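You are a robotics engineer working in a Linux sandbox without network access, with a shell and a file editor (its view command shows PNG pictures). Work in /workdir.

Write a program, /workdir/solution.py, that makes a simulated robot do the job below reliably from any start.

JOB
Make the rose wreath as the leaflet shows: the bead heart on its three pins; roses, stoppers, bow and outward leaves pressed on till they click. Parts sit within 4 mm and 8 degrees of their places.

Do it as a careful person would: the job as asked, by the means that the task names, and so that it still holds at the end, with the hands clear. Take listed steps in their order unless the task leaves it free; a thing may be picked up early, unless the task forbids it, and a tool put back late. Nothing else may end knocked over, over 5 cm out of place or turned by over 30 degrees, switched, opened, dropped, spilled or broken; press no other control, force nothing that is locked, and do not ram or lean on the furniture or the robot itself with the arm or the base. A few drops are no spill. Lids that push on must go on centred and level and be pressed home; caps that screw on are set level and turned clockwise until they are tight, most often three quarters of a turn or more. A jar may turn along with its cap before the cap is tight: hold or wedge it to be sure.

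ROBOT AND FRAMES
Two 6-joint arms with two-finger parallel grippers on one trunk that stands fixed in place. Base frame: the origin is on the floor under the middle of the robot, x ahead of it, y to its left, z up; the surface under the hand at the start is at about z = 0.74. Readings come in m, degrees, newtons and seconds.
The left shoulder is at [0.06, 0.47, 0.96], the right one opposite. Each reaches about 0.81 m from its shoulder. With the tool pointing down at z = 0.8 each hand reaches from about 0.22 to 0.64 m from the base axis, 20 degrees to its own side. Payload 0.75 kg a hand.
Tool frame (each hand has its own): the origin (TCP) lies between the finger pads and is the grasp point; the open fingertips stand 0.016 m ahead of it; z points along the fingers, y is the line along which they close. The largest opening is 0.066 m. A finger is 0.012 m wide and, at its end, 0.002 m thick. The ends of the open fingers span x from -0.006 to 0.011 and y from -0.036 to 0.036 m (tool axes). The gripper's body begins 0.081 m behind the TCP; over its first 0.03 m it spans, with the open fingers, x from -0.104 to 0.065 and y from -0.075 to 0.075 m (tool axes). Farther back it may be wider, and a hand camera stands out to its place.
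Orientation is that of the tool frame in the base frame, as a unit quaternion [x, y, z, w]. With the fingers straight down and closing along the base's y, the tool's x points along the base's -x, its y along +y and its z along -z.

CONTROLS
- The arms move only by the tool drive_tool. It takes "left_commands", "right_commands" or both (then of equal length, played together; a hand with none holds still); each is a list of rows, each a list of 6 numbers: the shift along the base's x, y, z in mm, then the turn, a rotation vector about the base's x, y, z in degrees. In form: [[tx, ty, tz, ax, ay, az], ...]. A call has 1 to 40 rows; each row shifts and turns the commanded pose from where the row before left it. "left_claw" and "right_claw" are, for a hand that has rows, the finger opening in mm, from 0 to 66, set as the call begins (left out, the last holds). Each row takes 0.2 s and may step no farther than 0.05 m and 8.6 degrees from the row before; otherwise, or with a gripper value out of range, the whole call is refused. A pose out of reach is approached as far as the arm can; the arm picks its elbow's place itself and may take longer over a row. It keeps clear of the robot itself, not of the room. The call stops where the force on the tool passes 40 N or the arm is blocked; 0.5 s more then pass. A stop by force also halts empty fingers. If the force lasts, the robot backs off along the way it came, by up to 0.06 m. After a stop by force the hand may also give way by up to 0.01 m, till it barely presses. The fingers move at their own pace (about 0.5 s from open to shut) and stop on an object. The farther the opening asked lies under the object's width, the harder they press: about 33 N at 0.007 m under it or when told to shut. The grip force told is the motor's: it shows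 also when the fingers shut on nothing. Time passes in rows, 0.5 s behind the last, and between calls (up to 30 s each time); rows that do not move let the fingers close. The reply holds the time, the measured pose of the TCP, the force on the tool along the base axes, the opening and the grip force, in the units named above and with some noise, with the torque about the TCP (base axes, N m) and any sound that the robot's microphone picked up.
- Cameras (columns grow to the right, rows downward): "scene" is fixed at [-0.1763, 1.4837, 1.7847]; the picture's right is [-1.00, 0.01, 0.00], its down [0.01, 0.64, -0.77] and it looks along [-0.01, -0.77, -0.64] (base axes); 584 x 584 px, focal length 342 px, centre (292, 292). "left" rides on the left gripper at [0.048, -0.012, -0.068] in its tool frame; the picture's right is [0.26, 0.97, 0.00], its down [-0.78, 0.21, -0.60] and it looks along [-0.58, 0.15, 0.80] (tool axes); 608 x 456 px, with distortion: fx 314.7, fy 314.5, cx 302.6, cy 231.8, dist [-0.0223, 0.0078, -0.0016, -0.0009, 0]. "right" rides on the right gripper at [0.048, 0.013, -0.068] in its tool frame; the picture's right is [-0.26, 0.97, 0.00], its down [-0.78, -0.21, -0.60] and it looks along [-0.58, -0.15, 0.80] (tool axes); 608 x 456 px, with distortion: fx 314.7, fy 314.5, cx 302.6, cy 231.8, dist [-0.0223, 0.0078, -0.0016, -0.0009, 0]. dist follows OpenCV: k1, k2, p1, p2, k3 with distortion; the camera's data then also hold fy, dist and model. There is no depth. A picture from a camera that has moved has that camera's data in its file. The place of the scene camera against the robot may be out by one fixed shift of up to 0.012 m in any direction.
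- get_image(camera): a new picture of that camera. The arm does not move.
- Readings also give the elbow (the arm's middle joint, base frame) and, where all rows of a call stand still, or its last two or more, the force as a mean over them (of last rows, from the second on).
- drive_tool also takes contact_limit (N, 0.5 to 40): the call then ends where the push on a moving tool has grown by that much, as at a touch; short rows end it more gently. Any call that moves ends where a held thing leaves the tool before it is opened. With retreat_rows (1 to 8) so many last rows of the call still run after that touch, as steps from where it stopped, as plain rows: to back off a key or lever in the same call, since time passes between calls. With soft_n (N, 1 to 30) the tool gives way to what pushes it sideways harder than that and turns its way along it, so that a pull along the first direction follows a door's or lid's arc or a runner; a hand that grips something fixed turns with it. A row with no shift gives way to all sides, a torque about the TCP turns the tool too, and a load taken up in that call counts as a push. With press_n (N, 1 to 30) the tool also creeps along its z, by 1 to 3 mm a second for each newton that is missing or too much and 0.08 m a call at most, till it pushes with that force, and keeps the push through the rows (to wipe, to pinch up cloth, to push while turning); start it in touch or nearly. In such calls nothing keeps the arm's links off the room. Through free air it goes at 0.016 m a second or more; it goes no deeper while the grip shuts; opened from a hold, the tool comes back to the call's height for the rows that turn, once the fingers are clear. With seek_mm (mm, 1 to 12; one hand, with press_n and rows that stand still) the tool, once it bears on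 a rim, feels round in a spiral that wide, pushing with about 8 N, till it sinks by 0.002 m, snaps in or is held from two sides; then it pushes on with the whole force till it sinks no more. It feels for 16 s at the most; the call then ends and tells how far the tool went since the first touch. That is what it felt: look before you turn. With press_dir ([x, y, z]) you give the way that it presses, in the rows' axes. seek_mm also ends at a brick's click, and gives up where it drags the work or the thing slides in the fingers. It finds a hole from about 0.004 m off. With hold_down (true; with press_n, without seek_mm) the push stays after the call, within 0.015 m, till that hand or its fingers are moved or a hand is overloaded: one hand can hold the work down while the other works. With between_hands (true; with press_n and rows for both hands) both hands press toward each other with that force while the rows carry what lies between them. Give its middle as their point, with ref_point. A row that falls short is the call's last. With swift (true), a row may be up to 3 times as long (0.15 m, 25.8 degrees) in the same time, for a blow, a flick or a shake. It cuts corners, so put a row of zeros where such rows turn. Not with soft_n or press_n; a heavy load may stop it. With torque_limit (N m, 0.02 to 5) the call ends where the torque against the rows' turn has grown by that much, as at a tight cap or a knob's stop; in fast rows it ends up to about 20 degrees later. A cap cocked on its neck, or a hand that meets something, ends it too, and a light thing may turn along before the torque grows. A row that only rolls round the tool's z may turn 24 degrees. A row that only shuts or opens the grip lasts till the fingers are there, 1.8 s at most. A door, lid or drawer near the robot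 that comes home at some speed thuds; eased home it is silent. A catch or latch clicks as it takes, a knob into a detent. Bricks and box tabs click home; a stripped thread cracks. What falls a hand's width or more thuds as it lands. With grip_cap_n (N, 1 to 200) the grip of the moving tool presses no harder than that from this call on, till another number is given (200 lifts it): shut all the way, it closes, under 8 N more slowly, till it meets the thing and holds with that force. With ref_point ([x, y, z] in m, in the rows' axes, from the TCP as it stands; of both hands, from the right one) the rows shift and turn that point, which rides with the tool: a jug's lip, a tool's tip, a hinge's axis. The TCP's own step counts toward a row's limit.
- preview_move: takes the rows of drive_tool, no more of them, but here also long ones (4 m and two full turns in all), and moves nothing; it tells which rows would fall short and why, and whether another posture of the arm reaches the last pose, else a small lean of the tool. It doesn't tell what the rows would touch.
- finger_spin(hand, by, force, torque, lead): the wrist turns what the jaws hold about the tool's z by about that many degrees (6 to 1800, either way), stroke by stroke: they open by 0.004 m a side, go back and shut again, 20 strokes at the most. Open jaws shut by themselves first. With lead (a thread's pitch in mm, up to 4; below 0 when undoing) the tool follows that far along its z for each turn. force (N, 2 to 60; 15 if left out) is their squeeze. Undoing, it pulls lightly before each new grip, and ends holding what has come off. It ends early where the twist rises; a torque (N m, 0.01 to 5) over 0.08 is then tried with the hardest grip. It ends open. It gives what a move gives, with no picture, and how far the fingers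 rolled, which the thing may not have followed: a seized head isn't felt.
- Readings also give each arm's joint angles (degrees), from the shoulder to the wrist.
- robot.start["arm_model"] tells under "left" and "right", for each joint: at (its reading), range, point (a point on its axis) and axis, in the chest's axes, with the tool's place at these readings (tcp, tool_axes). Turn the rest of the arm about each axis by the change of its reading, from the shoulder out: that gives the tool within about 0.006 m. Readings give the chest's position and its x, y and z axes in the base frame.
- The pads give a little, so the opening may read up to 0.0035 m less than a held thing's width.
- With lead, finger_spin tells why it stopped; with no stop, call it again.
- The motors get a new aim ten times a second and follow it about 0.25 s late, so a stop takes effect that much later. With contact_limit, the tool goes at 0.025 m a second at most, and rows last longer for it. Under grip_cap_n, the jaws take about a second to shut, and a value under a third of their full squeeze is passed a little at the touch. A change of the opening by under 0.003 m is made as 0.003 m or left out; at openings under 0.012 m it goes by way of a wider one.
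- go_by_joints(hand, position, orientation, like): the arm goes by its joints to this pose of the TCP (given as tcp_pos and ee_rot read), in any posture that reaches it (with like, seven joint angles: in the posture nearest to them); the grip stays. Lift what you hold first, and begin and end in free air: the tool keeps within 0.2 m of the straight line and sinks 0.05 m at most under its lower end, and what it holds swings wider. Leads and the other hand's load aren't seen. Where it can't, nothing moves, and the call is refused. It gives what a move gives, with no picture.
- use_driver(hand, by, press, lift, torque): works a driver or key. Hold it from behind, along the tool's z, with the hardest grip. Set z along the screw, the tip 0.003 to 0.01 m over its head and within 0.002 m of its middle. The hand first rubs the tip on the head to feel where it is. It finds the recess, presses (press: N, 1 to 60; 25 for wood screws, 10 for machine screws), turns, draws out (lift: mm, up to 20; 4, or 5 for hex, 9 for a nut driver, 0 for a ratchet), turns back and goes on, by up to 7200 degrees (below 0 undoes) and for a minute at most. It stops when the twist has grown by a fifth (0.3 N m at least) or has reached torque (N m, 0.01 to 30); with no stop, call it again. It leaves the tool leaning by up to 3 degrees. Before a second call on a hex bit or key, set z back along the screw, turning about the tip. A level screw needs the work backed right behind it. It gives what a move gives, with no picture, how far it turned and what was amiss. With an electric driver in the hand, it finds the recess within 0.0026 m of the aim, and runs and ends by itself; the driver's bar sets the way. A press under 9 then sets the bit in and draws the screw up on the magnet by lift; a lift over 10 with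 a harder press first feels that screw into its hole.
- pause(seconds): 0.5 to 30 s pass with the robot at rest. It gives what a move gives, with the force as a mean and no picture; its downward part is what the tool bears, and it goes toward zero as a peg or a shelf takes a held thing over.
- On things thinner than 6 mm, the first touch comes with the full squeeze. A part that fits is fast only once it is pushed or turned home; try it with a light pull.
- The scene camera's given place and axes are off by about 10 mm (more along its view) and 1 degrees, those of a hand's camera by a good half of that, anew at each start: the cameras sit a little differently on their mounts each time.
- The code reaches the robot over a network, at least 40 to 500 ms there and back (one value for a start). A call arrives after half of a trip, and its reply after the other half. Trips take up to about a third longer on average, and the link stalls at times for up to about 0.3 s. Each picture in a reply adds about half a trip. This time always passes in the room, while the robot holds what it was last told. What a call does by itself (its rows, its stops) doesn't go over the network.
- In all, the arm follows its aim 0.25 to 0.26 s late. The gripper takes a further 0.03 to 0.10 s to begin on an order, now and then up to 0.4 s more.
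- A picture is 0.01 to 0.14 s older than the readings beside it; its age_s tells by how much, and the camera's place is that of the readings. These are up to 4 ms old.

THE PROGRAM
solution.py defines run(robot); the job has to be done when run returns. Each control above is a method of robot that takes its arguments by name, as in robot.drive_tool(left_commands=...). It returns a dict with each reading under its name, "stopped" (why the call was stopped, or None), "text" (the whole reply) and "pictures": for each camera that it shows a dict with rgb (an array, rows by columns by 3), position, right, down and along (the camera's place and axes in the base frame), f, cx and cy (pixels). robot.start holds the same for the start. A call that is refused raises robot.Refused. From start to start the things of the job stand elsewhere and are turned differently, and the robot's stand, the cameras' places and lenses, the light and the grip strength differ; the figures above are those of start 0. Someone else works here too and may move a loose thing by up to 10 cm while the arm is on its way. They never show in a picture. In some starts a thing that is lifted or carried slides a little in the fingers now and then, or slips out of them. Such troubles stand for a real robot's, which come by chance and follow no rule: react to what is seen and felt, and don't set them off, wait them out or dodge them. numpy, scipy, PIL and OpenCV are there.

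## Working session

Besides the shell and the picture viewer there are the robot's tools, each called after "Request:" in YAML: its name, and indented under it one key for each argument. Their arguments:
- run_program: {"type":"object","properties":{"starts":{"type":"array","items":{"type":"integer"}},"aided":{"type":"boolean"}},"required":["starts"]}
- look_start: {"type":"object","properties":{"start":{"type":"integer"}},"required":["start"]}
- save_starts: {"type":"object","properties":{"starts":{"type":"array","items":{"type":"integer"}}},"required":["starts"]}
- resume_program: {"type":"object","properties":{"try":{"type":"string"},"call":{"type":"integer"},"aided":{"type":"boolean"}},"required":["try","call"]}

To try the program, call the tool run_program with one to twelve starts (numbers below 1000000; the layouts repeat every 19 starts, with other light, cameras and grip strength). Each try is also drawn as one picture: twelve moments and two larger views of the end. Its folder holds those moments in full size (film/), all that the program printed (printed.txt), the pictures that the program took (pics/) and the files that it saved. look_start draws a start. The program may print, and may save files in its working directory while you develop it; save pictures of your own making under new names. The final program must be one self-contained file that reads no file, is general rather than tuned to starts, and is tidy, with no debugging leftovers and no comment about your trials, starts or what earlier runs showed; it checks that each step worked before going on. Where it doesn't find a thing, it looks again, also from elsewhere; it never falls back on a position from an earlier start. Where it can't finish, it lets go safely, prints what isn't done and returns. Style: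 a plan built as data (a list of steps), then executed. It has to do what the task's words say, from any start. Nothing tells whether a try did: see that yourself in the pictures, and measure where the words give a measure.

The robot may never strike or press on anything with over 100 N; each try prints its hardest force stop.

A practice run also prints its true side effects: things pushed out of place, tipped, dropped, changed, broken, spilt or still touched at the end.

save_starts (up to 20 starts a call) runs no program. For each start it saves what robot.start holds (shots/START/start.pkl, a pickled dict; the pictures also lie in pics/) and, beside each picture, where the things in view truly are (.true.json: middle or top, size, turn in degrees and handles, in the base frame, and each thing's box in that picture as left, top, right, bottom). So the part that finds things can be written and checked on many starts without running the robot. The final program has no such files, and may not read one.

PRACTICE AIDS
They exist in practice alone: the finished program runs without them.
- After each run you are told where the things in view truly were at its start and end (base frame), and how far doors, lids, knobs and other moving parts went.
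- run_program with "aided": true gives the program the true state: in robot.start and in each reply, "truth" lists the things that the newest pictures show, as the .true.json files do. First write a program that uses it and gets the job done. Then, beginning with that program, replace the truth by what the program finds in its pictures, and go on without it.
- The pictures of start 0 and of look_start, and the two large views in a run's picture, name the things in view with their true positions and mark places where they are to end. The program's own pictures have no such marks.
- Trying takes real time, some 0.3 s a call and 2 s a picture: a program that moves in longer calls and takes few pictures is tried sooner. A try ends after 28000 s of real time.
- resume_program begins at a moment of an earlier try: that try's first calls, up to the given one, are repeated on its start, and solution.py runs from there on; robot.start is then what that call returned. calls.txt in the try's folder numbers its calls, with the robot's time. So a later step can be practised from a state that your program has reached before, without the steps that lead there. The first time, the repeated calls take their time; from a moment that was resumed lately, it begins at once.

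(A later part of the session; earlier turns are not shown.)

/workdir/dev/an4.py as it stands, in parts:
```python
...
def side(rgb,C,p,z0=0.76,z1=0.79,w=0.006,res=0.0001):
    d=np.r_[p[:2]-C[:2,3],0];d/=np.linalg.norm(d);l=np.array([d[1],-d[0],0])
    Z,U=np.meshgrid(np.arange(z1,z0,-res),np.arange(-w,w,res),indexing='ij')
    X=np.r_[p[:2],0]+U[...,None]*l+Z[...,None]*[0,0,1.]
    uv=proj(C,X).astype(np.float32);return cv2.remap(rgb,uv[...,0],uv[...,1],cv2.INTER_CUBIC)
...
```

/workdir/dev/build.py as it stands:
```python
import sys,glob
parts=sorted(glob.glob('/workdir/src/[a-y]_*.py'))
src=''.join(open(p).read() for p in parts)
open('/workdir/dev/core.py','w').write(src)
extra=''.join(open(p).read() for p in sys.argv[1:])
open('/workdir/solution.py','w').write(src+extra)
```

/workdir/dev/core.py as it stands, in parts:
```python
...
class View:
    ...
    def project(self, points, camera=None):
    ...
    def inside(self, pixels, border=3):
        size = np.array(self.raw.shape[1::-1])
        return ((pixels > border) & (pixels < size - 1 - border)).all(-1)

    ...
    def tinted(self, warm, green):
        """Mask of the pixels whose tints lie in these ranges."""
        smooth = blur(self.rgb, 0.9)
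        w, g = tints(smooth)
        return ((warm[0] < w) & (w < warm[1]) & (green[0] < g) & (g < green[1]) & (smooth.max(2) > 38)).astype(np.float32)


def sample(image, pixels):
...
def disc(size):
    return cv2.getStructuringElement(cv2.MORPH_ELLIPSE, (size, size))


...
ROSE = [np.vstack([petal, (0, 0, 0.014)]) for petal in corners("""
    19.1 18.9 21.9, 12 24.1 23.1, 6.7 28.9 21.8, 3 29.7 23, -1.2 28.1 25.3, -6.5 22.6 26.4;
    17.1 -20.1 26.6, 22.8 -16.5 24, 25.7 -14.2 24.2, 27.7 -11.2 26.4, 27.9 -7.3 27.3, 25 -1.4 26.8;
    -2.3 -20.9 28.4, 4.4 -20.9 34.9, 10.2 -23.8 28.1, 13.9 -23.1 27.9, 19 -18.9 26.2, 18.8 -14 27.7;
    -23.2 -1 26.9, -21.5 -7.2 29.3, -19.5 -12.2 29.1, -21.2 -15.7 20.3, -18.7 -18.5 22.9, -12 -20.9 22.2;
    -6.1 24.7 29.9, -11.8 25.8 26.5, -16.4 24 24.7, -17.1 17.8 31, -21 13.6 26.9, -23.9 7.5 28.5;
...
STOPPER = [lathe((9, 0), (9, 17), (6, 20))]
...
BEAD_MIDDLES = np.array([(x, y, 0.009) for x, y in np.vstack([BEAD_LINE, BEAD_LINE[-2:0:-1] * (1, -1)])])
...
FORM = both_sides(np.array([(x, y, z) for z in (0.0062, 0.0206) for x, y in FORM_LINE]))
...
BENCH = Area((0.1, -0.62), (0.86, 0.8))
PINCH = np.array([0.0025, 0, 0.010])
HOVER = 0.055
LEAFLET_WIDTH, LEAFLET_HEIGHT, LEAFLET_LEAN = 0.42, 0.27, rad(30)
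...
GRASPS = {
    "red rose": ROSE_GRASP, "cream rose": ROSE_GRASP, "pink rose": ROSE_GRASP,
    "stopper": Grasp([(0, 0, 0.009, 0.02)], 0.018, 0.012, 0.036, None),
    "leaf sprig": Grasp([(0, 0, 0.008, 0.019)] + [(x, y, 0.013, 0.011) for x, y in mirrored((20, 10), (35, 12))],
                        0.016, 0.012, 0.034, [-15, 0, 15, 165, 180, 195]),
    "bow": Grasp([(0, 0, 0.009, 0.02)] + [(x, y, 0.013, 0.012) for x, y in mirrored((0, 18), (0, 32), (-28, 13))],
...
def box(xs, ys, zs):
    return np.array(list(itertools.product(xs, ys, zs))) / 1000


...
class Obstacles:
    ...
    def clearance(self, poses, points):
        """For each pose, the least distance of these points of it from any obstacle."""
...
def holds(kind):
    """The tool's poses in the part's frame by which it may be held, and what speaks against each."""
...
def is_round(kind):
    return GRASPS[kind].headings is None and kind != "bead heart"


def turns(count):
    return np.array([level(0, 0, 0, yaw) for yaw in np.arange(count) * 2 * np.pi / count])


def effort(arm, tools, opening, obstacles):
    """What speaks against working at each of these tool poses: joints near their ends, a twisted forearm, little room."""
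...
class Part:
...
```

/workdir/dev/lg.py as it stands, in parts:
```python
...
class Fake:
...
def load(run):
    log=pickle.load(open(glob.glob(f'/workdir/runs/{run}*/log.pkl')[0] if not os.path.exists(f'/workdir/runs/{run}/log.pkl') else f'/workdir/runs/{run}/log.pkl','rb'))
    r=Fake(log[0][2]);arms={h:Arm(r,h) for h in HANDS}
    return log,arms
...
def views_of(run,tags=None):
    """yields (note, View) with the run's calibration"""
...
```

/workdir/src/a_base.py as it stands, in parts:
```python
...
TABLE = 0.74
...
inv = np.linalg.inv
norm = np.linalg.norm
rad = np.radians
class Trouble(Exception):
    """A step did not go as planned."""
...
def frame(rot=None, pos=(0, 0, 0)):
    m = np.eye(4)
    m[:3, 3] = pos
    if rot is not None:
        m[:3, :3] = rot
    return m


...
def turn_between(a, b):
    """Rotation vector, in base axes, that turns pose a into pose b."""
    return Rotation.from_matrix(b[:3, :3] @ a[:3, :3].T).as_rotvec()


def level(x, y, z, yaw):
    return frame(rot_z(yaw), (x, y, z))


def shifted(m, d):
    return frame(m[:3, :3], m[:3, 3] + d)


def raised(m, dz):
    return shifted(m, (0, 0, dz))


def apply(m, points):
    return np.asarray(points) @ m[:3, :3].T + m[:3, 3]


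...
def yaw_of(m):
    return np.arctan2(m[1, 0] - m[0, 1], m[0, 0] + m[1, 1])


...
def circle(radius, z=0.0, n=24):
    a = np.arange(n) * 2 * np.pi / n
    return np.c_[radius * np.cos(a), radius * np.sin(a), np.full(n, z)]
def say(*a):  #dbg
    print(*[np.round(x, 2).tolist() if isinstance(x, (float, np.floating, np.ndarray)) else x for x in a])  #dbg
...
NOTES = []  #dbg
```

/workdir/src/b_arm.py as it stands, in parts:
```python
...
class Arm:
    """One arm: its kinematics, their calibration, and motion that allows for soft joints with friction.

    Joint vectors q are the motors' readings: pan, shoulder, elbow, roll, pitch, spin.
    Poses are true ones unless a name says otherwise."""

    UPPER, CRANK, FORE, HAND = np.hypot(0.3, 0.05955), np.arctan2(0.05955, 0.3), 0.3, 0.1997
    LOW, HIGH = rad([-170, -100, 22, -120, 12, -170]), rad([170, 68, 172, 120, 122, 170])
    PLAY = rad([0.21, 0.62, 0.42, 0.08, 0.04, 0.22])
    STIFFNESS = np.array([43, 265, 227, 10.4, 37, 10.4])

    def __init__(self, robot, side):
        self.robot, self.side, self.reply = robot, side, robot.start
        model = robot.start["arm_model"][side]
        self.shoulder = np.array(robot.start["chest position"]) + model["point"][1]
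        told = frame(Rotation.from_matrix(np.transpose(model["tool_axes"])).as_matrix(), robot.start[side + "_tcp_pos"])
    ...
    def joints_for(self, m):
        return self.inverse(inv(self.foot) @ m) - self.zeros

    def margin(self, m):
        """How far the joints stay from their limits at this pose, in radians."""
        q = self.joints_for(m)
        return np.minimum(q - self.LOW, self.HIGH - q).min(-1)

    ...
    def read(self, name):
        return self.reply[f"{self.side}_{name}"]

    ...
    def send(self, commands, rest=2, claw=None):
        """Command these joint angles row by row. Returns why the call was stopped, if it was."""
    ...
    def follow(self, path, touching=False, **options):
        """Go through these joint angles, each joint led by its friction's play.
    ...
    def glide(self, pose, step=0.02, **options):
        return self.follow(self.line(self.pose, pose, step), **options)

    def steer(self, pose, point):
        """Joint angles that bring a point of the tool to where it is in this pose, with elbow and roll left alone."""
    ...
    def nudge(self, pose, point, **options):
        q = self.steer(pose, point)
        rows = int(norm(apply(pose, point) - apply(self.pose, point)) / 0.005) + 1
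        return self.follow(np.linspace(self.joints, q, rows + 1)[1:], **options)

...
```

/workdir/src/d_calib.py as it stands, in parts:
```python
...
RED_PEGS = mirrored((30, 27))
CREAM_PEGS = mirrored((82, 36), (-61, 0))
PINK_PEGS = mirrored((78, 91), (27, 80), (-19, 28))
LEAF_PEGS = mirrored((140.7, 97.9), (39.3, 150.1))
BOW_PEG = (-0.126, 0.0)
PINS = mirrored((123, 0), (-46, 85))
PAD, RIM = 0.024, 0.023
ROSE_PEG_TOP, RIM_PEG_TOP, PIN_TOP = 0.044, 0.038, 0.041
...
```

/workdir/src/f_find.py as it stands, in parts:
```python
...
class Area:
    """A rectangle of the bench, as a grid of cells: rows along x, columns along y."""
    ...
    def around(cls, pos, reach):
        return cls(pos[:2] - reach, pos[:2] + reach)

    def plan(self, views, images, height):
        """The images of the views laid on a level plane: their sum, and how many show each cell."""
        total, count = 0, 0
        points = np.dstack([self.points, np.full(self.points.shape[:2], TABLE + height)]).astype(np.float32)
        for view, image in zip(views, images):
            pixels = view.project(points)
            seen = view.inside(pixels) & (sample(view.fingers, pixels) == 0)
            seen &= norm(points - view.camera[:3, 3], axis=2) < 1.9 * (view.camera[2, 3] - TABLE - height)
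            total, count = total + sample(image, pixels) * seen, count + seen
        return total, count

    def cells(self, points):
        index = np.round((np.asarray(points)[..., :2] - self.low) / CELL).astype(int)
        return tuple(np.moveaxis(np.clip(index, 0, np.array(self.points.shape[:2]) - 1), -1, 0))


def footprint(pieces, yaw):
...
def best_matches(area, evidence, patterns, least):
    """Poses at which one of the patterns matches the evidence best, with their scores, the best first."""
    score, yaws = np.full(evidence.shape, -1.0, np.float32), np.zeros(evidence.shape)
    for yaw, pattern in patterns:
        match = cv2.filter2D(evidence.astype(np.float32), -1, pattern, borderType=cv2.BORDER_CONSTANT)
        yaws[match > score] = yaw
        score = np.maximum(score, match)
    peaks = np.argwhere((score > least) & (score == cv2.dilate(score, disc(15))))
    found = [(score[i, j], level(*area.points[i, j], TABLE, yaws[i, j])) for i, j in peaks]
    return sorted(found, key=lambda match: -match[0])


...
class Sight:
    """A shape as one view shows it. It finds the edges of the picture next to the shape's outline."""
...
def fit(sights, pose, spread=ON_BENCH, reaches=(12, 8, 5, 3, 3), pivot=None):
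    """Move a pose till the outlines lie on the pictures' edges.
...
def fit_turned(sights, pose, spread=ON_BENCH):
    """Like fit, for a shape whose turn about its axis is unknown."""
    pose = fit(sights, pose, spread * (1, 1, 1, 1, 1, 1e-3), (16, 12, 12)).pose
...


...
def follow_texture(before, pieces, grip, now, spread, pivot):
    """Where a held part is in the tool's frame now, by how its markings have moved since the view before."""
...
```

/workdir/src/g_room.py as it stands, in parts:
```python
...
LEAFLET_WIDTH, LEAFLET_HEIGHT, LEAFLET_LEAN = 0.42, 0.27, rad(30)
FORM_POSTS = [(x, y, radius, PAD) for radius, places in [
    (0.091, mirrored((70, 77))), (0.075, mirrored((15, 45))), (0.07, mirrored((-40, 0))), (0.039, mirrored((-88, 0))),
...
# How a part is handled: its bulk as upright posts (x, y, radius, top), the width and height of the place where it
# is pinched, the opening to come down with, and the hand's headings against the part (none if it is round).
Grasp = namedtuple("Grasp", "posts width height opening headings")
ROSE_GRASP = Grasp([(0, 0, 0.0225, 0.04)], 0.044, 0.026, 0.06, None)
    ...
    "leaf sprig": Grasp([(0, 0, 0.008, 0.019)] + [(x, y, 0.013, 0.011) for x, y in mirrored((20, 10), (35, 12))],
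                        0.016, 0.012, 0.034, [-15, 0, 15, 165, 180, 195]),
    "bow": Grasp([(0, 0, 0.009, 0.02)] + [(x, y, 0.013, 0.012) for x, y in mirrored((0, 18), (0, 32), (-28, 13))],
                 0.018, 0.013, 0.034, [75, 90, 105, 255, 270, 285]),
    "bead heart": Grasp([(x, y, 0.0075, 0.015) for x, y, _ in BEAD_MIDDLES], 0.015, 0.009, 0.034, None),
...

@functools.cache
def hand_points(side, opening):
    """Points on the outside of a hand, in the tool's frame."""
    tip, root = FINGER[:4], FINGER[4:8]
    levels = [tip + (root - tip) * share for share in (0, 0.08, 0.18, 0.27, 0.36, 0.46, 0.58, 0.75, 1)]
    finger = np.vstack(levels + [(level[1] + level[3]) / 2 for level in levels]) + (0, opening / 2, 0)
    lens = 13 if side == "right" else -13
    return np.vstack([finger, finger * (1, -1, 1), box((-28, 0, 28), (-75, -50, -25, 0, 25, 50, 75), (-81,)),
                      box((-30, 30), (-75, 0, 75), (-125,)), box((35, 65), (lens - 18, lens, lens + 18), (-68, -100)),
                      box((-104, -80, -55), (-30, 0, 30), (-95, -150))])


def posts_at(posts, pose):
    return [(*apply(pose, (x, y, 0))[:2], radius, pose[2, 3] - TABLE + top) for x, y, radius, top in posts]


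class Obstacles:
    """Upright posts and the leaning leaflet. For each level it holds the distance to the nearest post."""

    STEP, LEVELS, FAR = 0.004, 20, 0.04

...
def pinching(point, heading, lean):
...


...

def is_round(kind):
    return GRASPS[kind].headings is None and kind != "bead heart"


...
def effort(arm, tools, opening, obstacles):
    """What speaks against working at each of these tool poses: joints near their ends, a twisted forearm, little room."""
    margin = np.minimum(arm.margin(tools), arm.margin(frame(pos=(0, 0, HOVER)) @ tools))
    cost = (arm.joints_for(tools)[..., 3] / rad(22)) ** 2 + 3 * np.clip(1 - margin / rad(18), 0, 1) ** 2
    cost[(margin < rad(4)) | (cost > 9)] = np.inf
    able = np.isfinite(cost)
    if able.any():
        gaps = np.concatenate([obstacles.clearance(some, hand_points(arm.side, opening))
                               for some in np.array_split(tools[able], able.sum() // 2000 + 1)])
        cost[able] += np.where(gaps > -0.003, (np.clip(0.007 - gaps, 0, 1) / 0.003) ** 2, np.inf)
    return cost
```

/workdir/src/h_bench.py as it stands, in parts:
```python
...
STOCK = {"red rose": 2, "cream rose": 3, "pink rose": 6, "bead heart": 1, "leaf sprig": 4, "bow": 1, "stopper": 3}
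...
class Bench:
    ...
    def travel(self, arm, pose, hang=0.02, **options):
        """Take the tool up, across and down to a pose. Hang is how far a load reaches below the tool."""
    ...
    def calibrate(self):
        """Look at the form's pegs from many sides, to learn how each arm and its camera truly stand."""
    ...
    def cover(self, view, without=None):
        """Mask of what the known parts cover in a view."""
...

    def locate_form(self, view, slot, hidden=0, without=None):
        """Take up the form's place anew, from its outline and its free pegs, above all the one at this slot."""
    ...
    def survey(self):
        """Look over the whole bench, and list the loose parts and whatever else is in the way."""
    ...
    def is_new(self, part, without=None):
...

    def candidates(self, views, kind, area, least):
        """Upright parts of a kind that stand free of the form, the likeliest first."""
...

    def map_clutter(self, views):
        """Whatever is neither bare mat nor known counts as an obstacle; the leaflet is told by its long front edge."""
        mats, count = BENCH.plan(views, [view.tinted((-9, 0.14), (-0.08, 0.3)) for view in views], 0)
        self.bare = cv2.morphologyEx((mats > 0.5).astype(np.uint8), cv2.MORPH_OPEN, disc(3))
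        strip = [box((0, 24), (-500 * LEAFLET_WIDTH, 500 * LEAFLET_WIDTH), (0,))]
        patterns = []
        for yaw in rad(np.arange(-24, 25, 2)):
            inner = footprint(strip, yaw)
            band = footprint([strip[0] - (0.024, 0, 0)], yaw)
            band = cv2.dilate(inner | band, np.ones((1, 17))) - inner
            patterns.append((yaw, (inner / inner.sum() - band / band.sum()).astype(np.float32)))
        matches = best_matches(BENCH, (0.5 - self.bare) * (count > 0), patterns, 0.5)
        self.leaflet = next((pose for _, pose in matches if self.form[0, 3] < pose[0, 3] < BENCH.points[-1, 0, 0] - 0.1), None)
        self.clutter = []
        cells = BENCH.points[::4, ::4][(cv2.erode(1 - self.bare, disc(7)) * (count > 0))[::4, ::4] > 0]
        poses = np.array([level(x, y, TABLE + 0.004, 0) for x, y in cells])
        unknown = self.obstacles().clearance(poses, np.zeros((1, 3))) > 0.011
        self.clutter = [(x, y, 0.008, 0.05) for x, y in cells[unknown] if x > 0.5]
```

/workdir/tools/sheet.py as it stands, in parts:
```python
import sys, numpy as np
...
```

View /workdir/view/a.png

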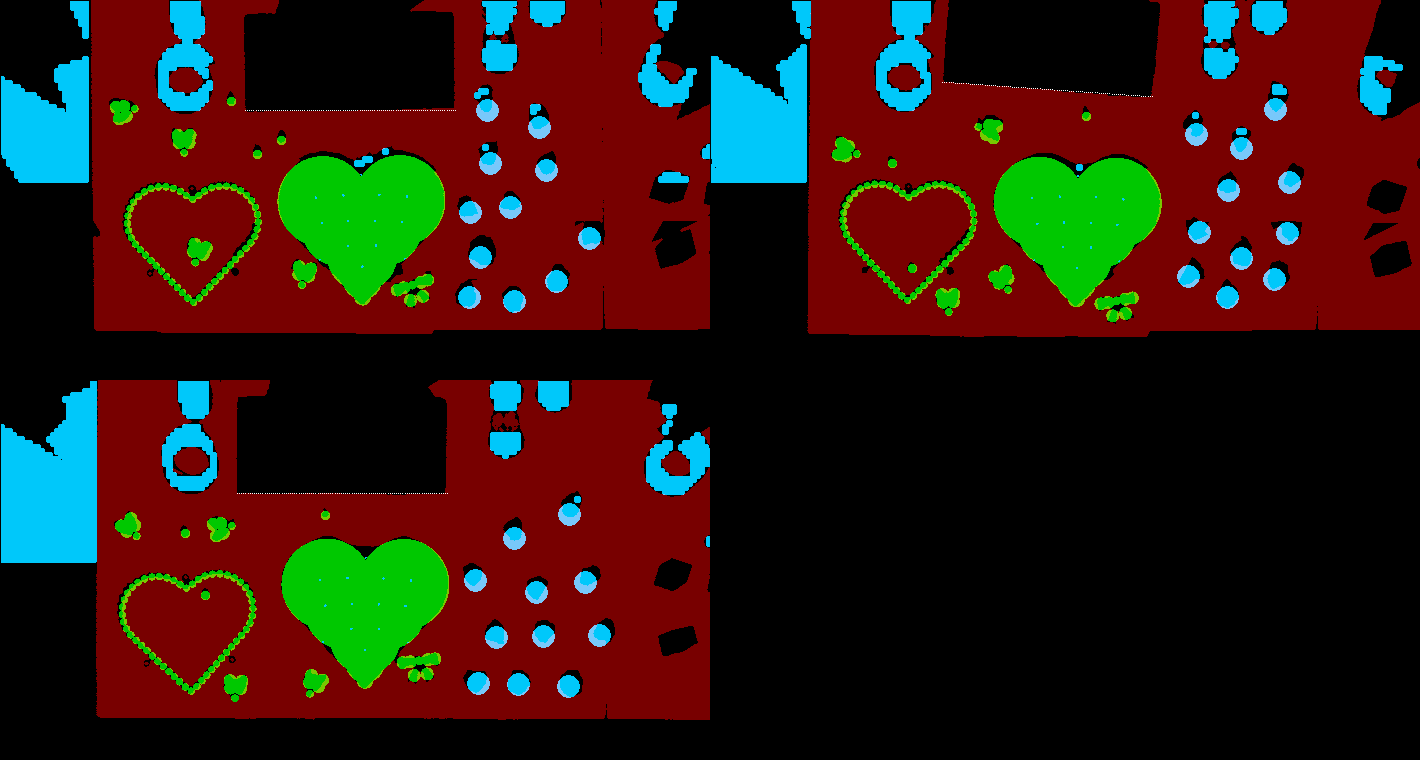

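```bash
cd /workdir; python3 - <<'E'
s=open('src/h_bench.py').read()
a=s.index("    def map_clutter")
s=s[:a]+'''    def map_clutter(self, views):
        """Map the bare mat. The leaflet is told by its long front edge; other unknown things count as obstacles."""
        mats = [view.tinted((-9, 0.14), (-0.08, 0.3)) for view in views]
        total, count = BENCH.plan(views, mats, 0)
        self.bare = cv2.morphologyEx((total > 0.5).astype(np.uint8), cv2.MORPH_OPEN, disc(3))
        strip, patterns = box((0, 24), (-500 * LEAFLET_WIDTH, 500 * LEAFLET_WIDTH), (0,)), []
        for yaw in rad(np.arange(-24, 25, 2)):
            inner = footprint([strip], yaw)
            band = cv2.dilate(inner | footprint([strip - (0.024, 0, 0)], yaw), np.ones((1, 17))) - inner
            patterns.append((yaw, (inner / inner.sum() - band / band.sum()).astype(np.float32)))
        matches = best_matches(BENCH, (0.5 - self.bare) * (count > 0), patterns, 0.5)
        self.leaflet = next((pose for _, pose in matches if self.form[0, 3] < pose[0, 3] < BENCH.points[-1, 0, 0] - 0.1), None)
        known = [cv2.dilate(self.cover(view) | view.cover(FORM, self.form), disc(13)) for view in views]
        strange = BENCH.plan(views, [(1 - mat) * (1 - mask) for mat, mask in zip(mats, known)], 0)[0]
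        ground = cv2.morphologyEx(1 - self.bare, cv2.MORPH_OPEN, np.ones((65, 65)))
        clutter = cv2.erode(((strange > count - 0.5) & (count > 0) & (ground == 0)).astype(np.uint8), disc(5))
        self.clutter = [(x, y, 0.007, 0.05) for x, y in BENCH.points[::4, ::4][clutter[::4, ::4] > 0]]


'''
open('src/h_bench.py','w').write(s)
s=open('src/f_find.py').read()
a=s.index("        total, count = 0, 0");b=s.index("    def cells")
s=s[:a]+'''        total, count = np.zeros((2, *self.points.shape[:2]), np.float32)
        for view, image in zip(views, images):
            eye = view.camera[:3, 3]
            reach = 1.6 * (eye[2] - TABLE - height)
            (i, k), (j, m) = self.cells([eye - reach, eye + reach])
            if i < k and j < m:
                points = self.points[i:k + 1, j:m + 1]
                pixels = view.project(np.dstack([points, np.full(points.shape[:2], TABLE + height)]))
                seen = view.inside(pixels) & (sample(view.fingers, pixels) == 0) & (norm(points - eye[:2], axis=2) < reach)
                total[i:k + 1, j:m + 1] += sample(image, pixels) * seen
                count[i:k + 1, j:m + 1] += seen
        return total, count

'''+s[b:]
s=s.replace('''    score, yaws = np.full(evidence.shape, -1.0, np.float32), np.zeros(evidence.shape)
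''','''    if evidence.max() <= 0:
        return []
    score, yaws = np.full(evidence.shape, -1.0, np.float32), np.zeros(evidence.shape)
''')
open('src/f_find.py','w').write(s)
E
cat > src/j_job.py <<'E'
# ---------------------------------------------------------------- handling the parts

Step = namedtuple("Step", "kind slot peg")
Move = namedtuple("Move", "cost arm part tool spot")
RELAY_COST = 5.0
HELD = np.array([0.0005, 0.0003, 0.0005, 0.008, 0.02, 0.008])


class Held:
    """A part in a hand. Grip is the part's pose in the tool's frame."""

    def __init__(self, arm, part, view):
        self.arm, self.part, self.first_view = arm, part, view
        self.grip = self.first_grip = inv(view.tool) @ part.pose
        self.width = arm.read("grip_width")

    @property
    def pose(self):
        return self.arm.pose @ self.grip

    def check(self, view):
        """Take up any slide of the part in the fingers from a view."""
        if self.arm.read("grip_width") < self.width - 0.007:
            raise Trouble(f"the {self.part.kind} slipped out of the fingers")
        look, pivot = self.part.look, frame(pos=PINCH)
        if look.pieces is ROSE:
            result = follow_texture(self.first_view, ROSE, self.first_grip, view, HELD * 3, pivot)
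            grip = result.pose
        else:
            result = fit([Sight(view, look.pieces, look.mix)], view.tool @ self.grip, HELD * 3, pivot=view.tool @ pivot)
            grip = inv(view.tool) @ result.pose
        say("   held", (grip - self.first_grip)[:3, 3] * 1e3, np.degrees(turn_between(self.first_grip, grip)), "q", result.quality, "w", self.arm.read("grip_width") * 1e3)  #dbg
        if result.quality > 0.3:
            self.grip = grip


class Worker(Bench):
    """Plans and carries out the steps."""

    # -- planning

    def efforts(self, arm, kind, poses, opening, obstacles, count):
        """For each pose of a part and each hold: the least effort, and the tool's pose for it."""
        ways, costs = holds(kind)
        tools = np.array(poses)[:, None, None] @ turns(count if is_round(kind) else 1)[:, None] @ ways
        cost = effort(arm, tools, opening, obstacles) + costs / 2
        return cost.min(1), np.take_along_axis(tools, cost.argmin(1)[:, None, :, None, None], 1)[:, 0]

    def choose(self, step):
        """The best next move toward a step: a part straight to its place, or to a spot for a new grasp."""
        kind, grasp = step.kind, GRASPS[step.kind]
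        loose = [part for part in self.parts if part.kind == kind and part.slot is None]
        moves, picks = [], {}
        for part in loose:
            obstacles = self.obstacles(part)
            for arm in self.arms:
                pick, tools = self.efforts(arm, kind, [part.pose], grasp.opening, obstacles, 36)
                place = self.efforts(arm, kind, [self.form @ step.slot], grasp.width + 0.004, obstacles, 48)[0]
                picks[part, arm] = pick[0], tools[0], place[0]
                best = (pick + place).argmin()
                moves.append(Move((pick + place).min(), arm, part, tools[0, best], None))
        if moves and min(move.cost for move in moves) > RELAY_COST + 1 and kind != "bead heart":
            moves += self.relays(kind, picks)
        move = min(moves, key=lambda move: move.cost, default=None)
        if move is None or not np.isfinite(move.cost):
            raise Trouble(f"no {kind} is in sight and in reach")
        return move

    def free_spots(self, kind, obstacles):
        """Poses on the bare mat, clear of all else, at which a part of this kind may be put down."""
        cells = BENCH.points[::8, ::8][cv2.erode(cv2.dilate(self.bare, disc(41)), disc(61))[::8, ::8] > 0]
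        cells = cells[np.argsort(np.max([norm(cells - arm.shoulder[:2], axis=1) for arm in self.arms], 0))]
        poses = np.array([level(x, y, TABLE, 0) for x, y in cells])[:, None] @ turns(1 if is_round(kind) else 12)
        rims = np.vstack([circle(radius, 0.006, 12) + (x, y, 0) for x, y, radius, _ in GRASPS[kind].posts])
        middles = np.array([(x, y, 0.006) for x, y, _, _ in GRASPS[kind].posts])
        free = obstacles.clearance(poses, np.vstack([rims, middles])) > 0.012
        return poses[free][:100 if is_round(kind) else 500]

    def relays(self, kind, picks):
        grasp, obstacles, moves = GRASPS[kind], self.obstacles(), []
        spots = self.free_spots(kind, obstacles)
        if not len(spots):
            return moves
        there = {arm: self.efforts(arm, kind, spots, grasp.opening, obstacles, 18)[0] for arm in self.arms}
        onward = np.min([(there[arm] + place).min(1) for (_, arm), (_, _, place) in picks.items()], 0)
        for (part, arm), (pick, tools, _) in picks.items():
            costs = pick + there[arm] + onward[:, None]
            i, best = np.unravel_index(costs.argmin(), costs.shape)
            moves.append(Move(RELAY_COST + 0.7 * costs[i, best], arm, part, tools[best], spots[i]))
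        return moves

    def best_pose(self, held, pose, opening):
        """The pose itself, or for a round part that turn of it which suits the hand best."""
        poses = pose @ turns(72 if is_round(held.part.kind) else 1)
        costs = effort(held.arm, poses @ inv(held.grip), opening, self.obstacles(held.part))
        if not np.isfinite(costs.min()):
            raise Trouble(f"the {held.part.kind} can't be put there as it is held")
        return poses[costs.argmin()]

    # -- picking up and putting down

    def inspect(self, view, part):
        """Measure a loose part's pose from a near view; it may have been moved a little."""
        look = part.look
        sights = [Sight(view, look.pieces, look.mix)]
        near = [other for other in self.candidates([view], part.kind, Area.around(part.pose[:3, 3], 0.06), 0.45)
                if self.is_new(other, part)]
        for pose in [other.pose for other in near[:2]] + [part.pose]:
            result = fit_turned(sights, pose) if look.pieces is ROSE else fit(sights, pose)
            say("   inspect", (result.pose - part.pose)[:2, 3] * 1e3, result.quality, result.seen)  #dbg
            if result.quality > 0.55 and result.seen > 0.2:
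                part.pose = result.pose if look.pieces is not STOPPER else frame(pos=result.pose[:3, 3])
                return
        raise Trouble(f"the {part.kind} is no longer where it was")

    def pick(self, arm, part, tool):
        grasp, planned = part.grasp, part.pose
        self.travel(arm, raised(tool, HOVER), rest=3, claw=grasp.opening)
        note("hover", kind=part.kind, pose=part.pose)  #dbg
        self.inspect(arm.look(), part)
        if norm((part.pose - planned)[:2, 3]) > 0.012:
            return None
        tool = shifted(tool, (part.pose - planned)[:3, 3]) if is_round(part.kind) else part.pose @ inv(planned) @ tool
        arm.glide(raised(tool, 0.014), 0.012)
        for _ in range(3):
            arm.nudge(tool, PINCH)
            if norm(apply(arm.pose, PINCH) - apply(tool, PINCH)) < 0.0018:
                break
        say("   at", (apply(arm.pose, PINCH) - apply(tool, PINCH)) * 1e3, _)  #dbg
        arm.send([], rest=5, claw=0)
        note("shut", kind=part.kind, pose=part.pose)  #dbg
        view = arm.look()
        if abs(arm.read("grip_width") - grasp.width) > 0.006:
            self.let_go(arm, grasp.opening)
            raise Trouble(f"the fingers did not close on the {part.kind}")
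        pinch = apply(view.tool, PINCH)
        across = view.tool[:3, 1] * (1, 1, 0)
        centred = shifted(part.pose, across * (across @ (pinch - apply(part.pose @ inv(planned), apply(tool, PINCH)) * 0 - apply(tool, PINCH))))
        result = fit([Sight(view, part.look.pieces, part.look.mix)], centred, np.array([0.002, 0.002, 0.0004, 0.01, 0.01, 0.06]))
        say("   shut", (result.pose - centred)[:3, 3] * 1e3, result.quality, "w", arm.read("grip_width") * 1e3, "g", arm.read("grasp_force"), "grip", (inv(view.tool) @ result.pose)[:3, 3] * 1e3)  #dbg
        part.pose = result.pose if result.quality > 0.35 else centred
        return Held(arm, part, view)

    def let_go(self, arm, opening):
        arm.send([arm.joints], rest=1)
        arm.play = np.zeros(6)
        arm.send([], rest=3, claw=opening)
        arm.glide(raised(arm.pose, HOVER), 0.012, rest=3)

    def carry(self, held, pose):
        hang = (held.arm.pose - held.pose)[2, 3]
        self.travel(held.arm, pose @ inv(held.grip), hang=max(hang - 0.005, 0.02), rest=3)
        note("carried", kind=held.part.kind, grip=held.grip)  #dbg
        view = held.arm.look()
        held.check(view)
        return view

    def set_down(self, held, spot):
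        arm, part = held.arm, held.part
        spot = self.best_pose(held, spot, part.grasp.opening)
        self.carry(held, raised(spot, 0.03))
        arm.glide(raised(spot, 0.008) @ inv(held.grip), 0.01)
        arm.nudge(raised(spot, -0.001) @ inv(held.grip), held.grip[:3, 3], rest=3)
        say("   set", (held.pose - spot)[:3, 3] * 1e3)  #dbg
        part.pose = level(*held.pose[:2, 3], TABLE, yaw_of(held.pose))
        self.let_go(arm, part.grasp.opening)

    # -- pressing on

    def press_on(self, held, step):
        arm, part = held.arm, held.part
        opening = part.grasp.width + 0.004
        slot = inv(self.form) @ self.best_pose(held, self.form @ step.slot, opening)
        for attempt in range(4):
            view = self.carry(held, raised(self.form @ slot, step.peg + 0.036))
            self.locate_form(view, slot, cv2.dilate(view.cover(part.look.pieces, view.tool @ held.grip), disc(9)), part)
            if self.insert(held, self.form @ slot, step.peg):
                part.slot = slot
                self.let_go(arm, arm.read("grip_width") + 0.006)
                note("left", kind=part.kind, slot=slot)  #dbg
                if AFTER: self.locate_form(arm.look(), slot)  #dbg
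                return
            arm.send([arm.joints], rest=1)
            arm.play = np.zeros(6)
        raise Trouble(f"the {part.kind} did not go on its peg")

    def insert(self, held, seat, peg):
        """Lower a part's socket over the peg and press till it clicks. Peg is the height of its top over the seat."""
        arm, mouth = held.arm, held.grip[:3, 3]
        tool = seat @ inv(held.grip)

        def miss():
            return held.pose[:3, 3] - seat[:3, 3]

        def show(tag):  #dbg
            say("    ", tag, miss() * 1e3, "rot", np.degrees(turn_between(tool, arm.pose)), "F", arm.reply.get(arm.side + "_mean force"), arm.sounds)  #dbg

        arm.sounds = ""
        arm.glide(raised(tool, peg + 0.015), 0.008)
        show("glide")  #dbg
        for gap in (0.005, 0.004, 0.003, 0.002):
            arm.nudge(raised(tool, peg + gap), mouth)
            show("near")  #dbg
            if norm(miss()[:2]) < 0.001:
                break
        arm.nudge(raised(tool, peg - 0.007), mouth, rest=3)
        show("in")  #dbg
        if miss()[2] > peg - 0.003:
            return False
        arm.follow([arm.steer(shifted(arm.pose, (0, 0, -drop)), mouth) for drop in np.linspace(0, miss()[2], 5)[1:]], touching=True)
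        show("down")  #dbg
        base = arm.sent
        for force in (5, 10, 15, 20, 25, 30):
            if "snap" in arm.sounds:
                break
            arm.send(np.linspace(arm.sent, base + arm.load(mouth, force), 3)[1:], rest=3)
            show(f"press {force}")  #dbg
        return "snap" in arm.sounds

    def do(self, step):
        """Bring one part to its place, in one move or by way of the bench."""
        for _ in range(6):
            move = self.choose(step)
            say(step.kind, step.slot[:2, 3] * 1e3, move.arm.side, "from", move.part.pose[:2, 3] * 1e3, "cost", move.cost, "lean", np.degrees(np.arccos(-move.tool[2, 2])), "via", None if move.spot is None else move.spot[:2, 3] * 1e3, "call", self.robot.n)  #dbg
            try:
                held = self.pick(move.arm, move.part, move.tool)
            except Trouble as trouble:
                say("TROUBLE", str(trouble))  #dbg
                self.survey()
                continue
            if held is None:
                continue
            if move.spot is None:
                return self.press_on(held, step)
            self.set_down(held, move.spot)
        raise Trouble(f"the {step.kind} could not be brought to its place")


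AFTER = True  #dbg
E
python3 - <<'E'
s=open('/workdir/src/j_job.py').read()
s=s.replace('''        pinch = apply(view.tool, PINCH)
        across = view.tool[:3, 1] * (1, 1, 0)
        centred = shifted(part.pose, across * (across @ (pinch - apply(part.pose @ inv(planned), apply(tool, PINCH)) * 0 - apply(tool, PINCH))))
''','''        across = view.tool[:3, 1] * (1, 1, 0)
        centred = shifted(part.pose, across * (across @ (apply(view.tool, PINCH) - apply(tool, PINCH))))
''')
open('/workdir/src/j_job.py','w').write(s)
E
cat > src/p_plan.py <<'E'
# ---------------------------------------------------------------- the plan

def steps(kind, places, seat, top, yaws=None):
    return [Step(kind, level(x, y, seat, rad(yaw)), top - seat) for (x, y), yaw in zip(places, yaws or [0] * len(places))]


PLAN = (steps("red rose", RED_PEGS, PAD, ROSE_PEG_TOP)
        + steps("cream rose", CREAM_PEGS, PAD, ROSE_PEG_TOP)
        + steps("pink rose", PINK_PEGS[::-1], PAD, ROSE_PEG_TOP)
        + steps("bead heart", [(0, 0)], RIM, PIN_TOP)
        + steps("stopper", PINS, RIM + 0.003, PIN_TOP)
        + steps("leaf sprig", LEAF_PEGS, RIM, RIM_PEG_TOP, [23, -23, 101.6, -101.6])
        + steps("bow", [BOW_PEG], RIM, RIM_PEG_TOP))


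E
cat > dev/rec.py <<'E'
import pickle, time, os
np.set_printoptions(precision=4, suppress=True, linewidth=200)
class Recorder:
    def __init__(s, robot):
        s._r = robot; s.start = robot.start; s.Refused = robot.Refused; s.log = [('start', {}, robot.start)]; s.n = 0; s.truth = None
    def __getattr__(s, name):
        f = getattr(s._r, name)
        def g(**kw):
            r = f(**kw); s.n += 1
            r2 = dict(r); r2.pop('text', None); r2['n'] = s.n
            if r.get('pictures'):
                r2['pictures'] = {c: dict(p, rgb=None) for c, p in r['pictures'].items()}
                s.truth = r.get('truth')
            else: r2.pop('truth', None)
            s.log.append((name, kw, r2)); return r
        return g
    def note(s, tag, **kw): s.log.append(('note', dict(kw, tag=tag), {}))
    def save(s): pickle.dump(s.log, open('log.pkl', 'wb'))
def this_start(): return int(os.getcwd().split('start')[-1].split('_')[0])
def run(robot):
    import sys, traceback
    robot = Recorder(robot); NOTES.append(robot.note); out = sys.stdout; sys.stdout = open('out.txt', 'w', buffering=1); t0 = time.time()
    try: go(robot)
    except BaseException:
        traceback.print_exc(file=sys.stdout); print(traceback.format_exc()[-200:], file=out)
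    finally:
        print('END cpu', time.process_time(), 'wall', time.time() - t0, 'calls', robot.n)
        sys.stdout.close(); sys.stdout = out; robot.save()
E
cat > dev/e7.py <<'E'
def go(robot):
    w=Worker(robot);w.calibrate();w.survey();S=this_start()
    todo={2:PLAN[:11],3:PLAN[15:]+PLAN[12:15]}[S]
    for step in todo:
        if step.kind=='stopper': step=Step(step.kind,raised(step.slot,-0.003),step.peg+0.003)
        try: w.do(step)
        except Trouble as t:
            say('TROUBLE',str(t))
            for a in w.busy: w.let_go(a,0.066)
            w.survey()
E
python3 dev/build.py dev/rec.py dev/e7.py; cd dev; python3 - <<'E'
from lg import *
import time
for run in ['009_start3','009_start6','006_start5']:
    V,arms,form=views_of(run,('survey',));b=Worker(Fake(load(run)[0][0][2]));b.form=form;t0=time.time()
    for kind,count in STOCK.items():
        for part in b.candidates(V,kind,BENCH,0.68):
            if sum(o.kind==kind for o in b.parts)<count and b.is_new(part): b.parts.append(part)
    b.map_clutter(V);print(time.time()-t0,len(b.parts),len(b.clutter))
    for step in PLAN:
        for k in range(3):
            t0=time.time()
            try: m=b.choose(step)
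            except Trouble as t: print(t);break
            print(f"{step.kind[:4]}{(step.slot[:2,3]*1e3).round()}{m.arm.side[0]} c{m.cost:.1f} l{np.degrees(np.arccos(-m.tool[2,2])):.0f}",'' if m.spot is None else f"via{(m.spot[:2,3]*1e3).round()}",f't{time.time()-t0:.1f}',end=' | ')
            if m.spot is None: m.part.slot=step.slot;break
            m.part.pose=m.spot
    print()
E
```

```text
9.42951774597168 20 521
red [30. 27.]r c3.8 l32  t0.2 | red [ 30. -27.]r c1.3 l16  t0.1 | crea[82. 36.]r c5.1 l0 via[212.   4.] t0.5 | crea[82. 36.]l c0.0 l0  t0.2 | crea[ 82. -36.]r c4.0 l24  t0.2 | crea[-61.   0.]r c0.5 l16  t0.1 | pink[-19. -28.]r c1.5 l8  t0.5 | pink[-19.  28.]r c5.1 l24  t0.4 | pink[ 27. -80.]r c0.1 l8  t0.3 | pink[27. 80.]r c5.1 l0 via[212.   4.] t0.6 | pink[27. 80.]l c0.0 l0  t0.2 | pink[ 78. -91.]r c4.4 l16  t0.2 | pink[78. 91.]r c6.4 l24 via[228. 132.] t0.4 | pink[78. 91.]l c0.1 l0  t0.1 | no bead heart is in sight and in reach
stop[123.   0.]l c0.5 l16  t0.2 | stop[-46.  85.]l c0.1 l8  t0.2 | stop[-46. -85.]l c11.0 l16  t0.5 | no leaf sprig is in sight and in reach
no leaf sprig is in sight and in reach
no leaf sprig is in sight and in reach
no leaf sprig is in sight and in reach
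bow[-126.    0.]l c0.2 l0  t0.1 | 
9.146383047103882 20 530
red [30. 27.]r c2.2 l24  t0.2 | red [ 30. -27.]r c1.0 l16  t0.1 | crea[82. 36.]r c5.1 l0 via[212.  52.] t0.5 | crea[82. 36.]l c0.0 l0  t0.2 | crea[ 82. -36.]r c3.4 l24  t0.1 | crea[-61.   0.]r c0.4 l8  t0.1 | pink[-19. -28.]r c0.8 l8  t0.5 | pink[-19.  28.]r c4.0 l16  t0.4 | pink[ 27. -80.]r c0.0 l8  t0.3 | pink[27. 80.]r c5.1 l0 via[212.  52.] t0.6 | pink[27. 80.]l c0.0 l0  t0.2 | pink[ 78. -91.]r c2.0 l8  t0.2 | pink[78. 91.]r c5.1 l0 via[212.  52.] t0.4 | pink[78. 91.]l c0.1 l0  t0.1 | no bead heart is in sight and in reach
stop[123.   0.]l c0.6 l16  t0.2 | stop[-46.  85.]l c0.2 l0  t0.2 | no stopper is in sight and in reach
no leaf sprig is in sight and in reach
no leaf sprig is in sight and in reach
no leaf sprig is in sight and in reach
no leaf sprig is in sight and in reach
bow[-126.    0.]l c0.0 l0  t0.1 | 
12.685008764266968 20 507
red [30. 27.]r c2.7 l24  t0.1 | red [ 30. -27.]r c1.2 l16  t0.1 | crea[82. 36.]l c3.5 l24  t0.2 | crea[ 82. -36.]r c3.7 l24  t0.1 | crea[-61.   0.]r c0.5 l8  t0.1 | pink[-19. -28.]r c0.9 l8  t0.4 | pink[-19.  28.]r c4.2 l16  t0.4 | pink[ 27. -80.]r c0.1 l8  t0.3 | pink[27. 80.]r c5.1 l0 via[212.   4.] t0.5 | pink[27. 80.]l c0.0 l0  t0.2 | pink[ 78. -91.]r c2.3 l10  t0.1 | pink[78. 91.]r c5.1 l0 via[212.   4.] t0.4 | pink[78. 91.]l c0.1 l0  t0.1 | no bead heart is in sight and in reach
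stop[123.   0.]l c0.5 l16  t0.2 | stop[-46.  85.]l c0.0 l0  t0.1 | stop[-46. -85.]l c1.1 l16  t0.1 | no leaf sprig is in sight and in reach
no leaf sprig is in sight and in reach
no leaf sprig is in sight and in reach
no leaf sprig is in sight and in reach
bow[-126.    0.]l c1.9 l0  t0.1 | 
```

```bash
cd /workdir; sed -i 's/FORM_POSTS = \[(x, y, radius, PAD)/FORM_POSTS = [(x, y, radius, 0.018)/' src/g_room.py; sed -i 's/cv2.erode(cv2.dilate(self.bare, disc(41)), disc(61))/cv2.erode(cv2.dilate(self.bare, disc(41)), disc(77))/' src/j_job.py
python3 dev/build.py dev/rec.py dev/e7.py; cd dev; cat > simplan.py <<'E'
from lg import *
import time
for run in sys.argv[1:]:
    if os.path.exists(f'/tmp/w{run}.pkl'): b=pickle.load(open(f'/tmp/w{run}.pkl','rb'));b.parts=[Part(p.kind,p.pose) for p in b.parts]
    else:
        V,arms,form=views_of(run,('survey',));b=Worker(Fake(load(run)[0][0][2]));b.form=form
        for kind,count in STOCK.items():
            for part in b.candidates(V,kind,BENCH,0.68):
                if sum(o.kind==kind for o in b.parts)<count and b.is_new(part): b.parts.append(part)
        b.map_clutter(V);pickle.dump(b,open(f'/tmp/w{run}.pkl','wb'))
    for n,step in enumerate(PLAN):
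        for k in range(3):
            try: m=b.choose(step)
            except Trouble as t: print(t,end=' | ');break
            if n>=11 or m.spot is not None: print(f"{step.kind[:4]}{(step.slot[:2,3]*1e3).round()}{m.arm.side[0]} c{m.cost:.1f} l{np.degrees(np.arccos(-m.tool[2,2])):.0f}",'' if m.spot is None else f"via{(m.spot[:2,3]*1e3).round()}",end=' | ')
            if n==11: print(apply(inv(m.part.pose)@m.tool,PINCH)*1e3,np.degrees(yaw_of(m.tool@np.diag([-1,1,-1,1]))))
            if m.spot is None: m.part.slot=step.slot;break
            m.part.pose=m.spot
    print('\n')
E
python3 simplan.py 009_start3 009_start6 006_start5
```

```text
crea[82. 36.]r c5.1 l0 via[228.  20.] | pink[27. 80.]r c5.1 l0 via[228.  20.] | pink[78. 91.]r c6.5 l24 via[244. 132.] | bead[0. 0.]l c8.6 l10  | [-29.7  74.2   9. ] 44.4141518321735
stop[123.   0.]l c7.2 l8  | stop[-46.  85.]l c1.1 l8  | stop[-46. -85.]l c13.1 l16  | leaf[141.  98.]l c0.4 l0  | no leaf sprig is in sight and in reach | leaf[ 39. 150.]l c0.1 l0  | leaf[  39. -150.]l c5.1 l0 via[228.   4.] | leaf[  39. -150.]r c0.1 l0  | bow[-126.    0.]l c6.8 l8  | 

crea[82. 36.]r c5.3 l0 via[308. -60.] | pink[27. 80.]r c5.2 l0 via[308. -60.] | pink[78. 91.]r c5.4 l0 via[308. -60.] | bead[0. 0.]l c8.5 l10  | [-29.7  74.2   9. ] 43.18222527549792
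stop[123.   0.]l c7.6 l8  | stop[-46.  85.]l c1.1 l0  | no stopper is in sight and in reach | leaf[141.  98.]l c0.5 l0  | no leaf sprig is in sight and in reach | leaf[ 39. 150.]l c0.1 l0  | leaf[  39. -150.]l c5.7 l8 via[228. -76.] | leaf[  39. -150.]r c0.1 l0  | bow[-126.    0.]l c6.8 l0  | 

pink[27. 80.]r c5.1 l0 via[228.   4.] | pink[78. 91.]r c5.1 l0 via[228.   4.] | bead[0. 0.]l c8.6 l10  | [-29.7  74.2   9. ] 46.45275487920755
stop[123.   0.]l c7.2 l8  | stop[-46.  85.]l c1.0 l0  | stop[-46. -85.]l c3.2 l10  | leaf[141.  98.]l c0.4 l0  | no leaf sprig is in sight and in reach | leaf[ 39. 150.]l c0.1 l0  | leaf[  39. -150.]l c5.1 l0 via[228.   4.] | leaf[  39. -150.]r c0.1 l0  | bow[-126.    0.]r c9.2 l8  | 
```

```bash
cd /workdir; python3 - <<'E'
s=open('src/g_room.py').read()
a=s.index("@functools.cache\ndef holds");b=s.index("def is_round")
s=s[:a]+'''@functools.cache
def holds(kind):
    """The tool's poses in the part's frame by which it may be held, and what speaks against each."""
    grasp, ways = GRASPS[kind], []
    if kind == "bead heart":
        for before, (x, y, _), after in zip(np.roll(BEAD_MIDDLES, 1, 0), BEAD_MIDDLES, np.roll(BEAD_MIDDLES, -1, 0)):
            along = (after - before) / norm(after - before)
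            lever = abs((BEAD_MIDDLES.mean(0) - (x, y, 0)) @ along)
            if lever < 0.035 and norm(after - before) > 0.028:
                ways += [(pinching((x, y, grasp.height), np.arctan2(way * along[1], way * along[0]), rad(lean)),
                          (lever / 0.02) ** 2 + (lean / 15) ** 2) for way in (1, -1) for lean in (-10, 0, 10)]
    else:
        for heading in [0] if is_round(kind) else range(0, 360, 15):
            askew = 0 if is_round(kind) else abs((heading - grasp.heading + 90) % 180 - 90)
            ways += [(pinching((0, 0, grasp.height + 0.0025 * (askew > 20)), rad(heading), rad(lean)),
                      ((lean - 4) / 18) ** 2 + min(askew / 15, 2.5) ** 2) for lean in (-25, -10, 0, 8, 16, 24, 32, 40, 47)]
    return np.array([pose for pose, _ in ways]), np.array([cost for _, cost in ways])


'''+s[b:]
s=s.replace("GRASPS[kind].headings is None and","GRASPS[kind].heading is None and").replace("opening headings\")","opening heading\")").replace("[-15, 0, 15, 165, 180, 195]","0").replace("[75, 90, 105, 255, 270, 285]","90").replace("the hand's headings against the part (none if it is round)","the hand's best heading against the part (none if it is round)")
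open('src/g_room.py','w').write(s)
s=open('src/j_job.py').read()
s=s.replace("else 500]","else 240]").replace("is_round(kind) else 12)","is_round(kind) else 8)")
open('src/j_job.py','w').write(s)
E
python3 dev/build.py dev/rec.py dev/e7.py; cd dev; python3 simplan.py 009_start6; python3 - <<'E'
from lg import *
np.set_printoptions(precision=1)
b=pickle.load(open('/tmp/w009_start6.pkl','rb'));p=[p for p in b.parts if p.kind=='stopper' and p.pose[1,3]<0.1][0];o=b.obstacles(p);a=b.arms[0]
ways,c=holds('stopper')
for h in range(-90,0,10):
    T=p.pose@level(0,0,0,rad(h))@ways[-3:]
    print(h,np.degrees(a.margin(T)),np.degrees(a.joints_for(T)[-1]),o.clearance(T,hand_points('left',0.036))*1e3)
E
```

```text
crea[82. 36.]r c5.3 l0 via[308. -60.] | pink[27. 80.]r c5.2 l0 via[308. -60.] | pink[78. 91.]r c5.4 l0 via[308. -60.] | bead[0. 0.]l c8.5 l10  | [-29.7  74.2   9. ] 43.18222527549792
stop[123.   0.]l c7.6 l8  | stop[-46.  85.]l c1.1 l0  | no stopper is in sight and in reach | leaf[141.  98.]l c0.5 l0  | leaf[141. -98.]l c15.6 l0 via[228. 148.] | leaf[141. -98.]r c15.1 l24  | leaf[ 39. 150.]l c0.4 l8  | leaf[  39. -150.]l c6.4 l8 via[228. -76.] | leaf[  39. -150.]r c0.1 l0  | bow[-126.    0.]l c6.3 l0  | 

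-90 [-13.3 -14.9 -16.5] [-25.7  84.5  11.2 -45.5  67.4  76.2] [10.   8.5  3.9]
-80 [-13.4 -15.  -16.7] [-27.   84.7  11.2 -42.7  59.5  67.3] [10.   9.8 10. ]
-70 [-13.5  -8.8  -3.7] [-28.7  71.7  37.9 -46.5  41.7  69.2] [10.   9.8 10. ]
-60 [-13.5  -1.9   1.3] [-30.8  66.7  48.4 -45.8  29.8  62.5] [10.   9.8  6.8]
-50 [-7.3  1.2  4. ] [-33.3  64.   54.  -37.7  20.1  47.5] [10.   9.8  1. ]
-40 [-5.   2.4  2.1] [-36.   62.9  56.4 -12.2  14.1  14.6] [10.   9.8  1.8]
-30 [-5.5  2.2  3.6] [-38.7  63.2  55.9  24.2  15.6 -29.4] [10.   9.8  5.6]
-20 [-9.5  0.3  3.2] [-41.3  64.8  52.4  42.   23.4 -54.4] [10.   9.8  3.6]
-10 [-13.5  -3.7  -0.2] [-43.7  68.2  45.2  46.6  33.9 -65.7] [10.   9.8 -7.1]
```

```bash
cd /workdir; python3 - <<'E'
import pickle
st=pickle.load(open('shots/0/start.pkl','rb'));print(st['arm_model']['left']['range'],st['arm_model']['left']['at'])
E
sed -i 's/rad(\[-170, -100, 22, -120, 12, -170\]), rad(\[170, 68, 172, 120, 122, 170\])/rad([-170, -100, 20, -120, 7, -174]), rad([170, 71, 172, 120, 124, 174])/' src/b_arm.py; sed -i 's/cost\[(margin < rad(4))/cost[(margin < rad(3))/' src/g_room.py
python3 dev/build.py dev/rec.py dev/e7.py; cd dev; python3 simplan.py 009_start6
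```

```text
[[-175.0, 175.0], [-104.0, 70.0], [0.0, 0.0], [2.0, 178.0], [-175.0, 175.0], [-105.0, 126.0], [-175.0, 175.0]] [51.47, 15.09, 0.0, 80.74, -0.01, 85.54, 51.32]
crea[82. 36.]r c5.1 l0 via[308. -60.] | pink[78. 91.]r c5.2 l0 via[308. -60.] | bead[0. 0.]l c8.5 l10  | [-29.7  74.2   9. ] 43.18222527549792
stop[123.   0.]l c7.0 l8  | stop[-46.  85.]l c1.0 l0  | stop[-46. -85.]l c9.8 l40 via[244. 132.] | stop[-46. -85.]l c0.6 l8  | leaf[141.  98.]l c0.3 l0  | leaf[141. -98.]l c10.9 l0 via[244. 132.] | leaf[141. -98.]r c8.4 l24  | leaf[ 39. 150.]l c0.2 l0  | leaf[  39. -150.]l c5.8 l8 via[228. -76.] | leaf[  39. -150.]r c0.1 l0  | bow[-126.    0.]l c6.3 l0  | 
```

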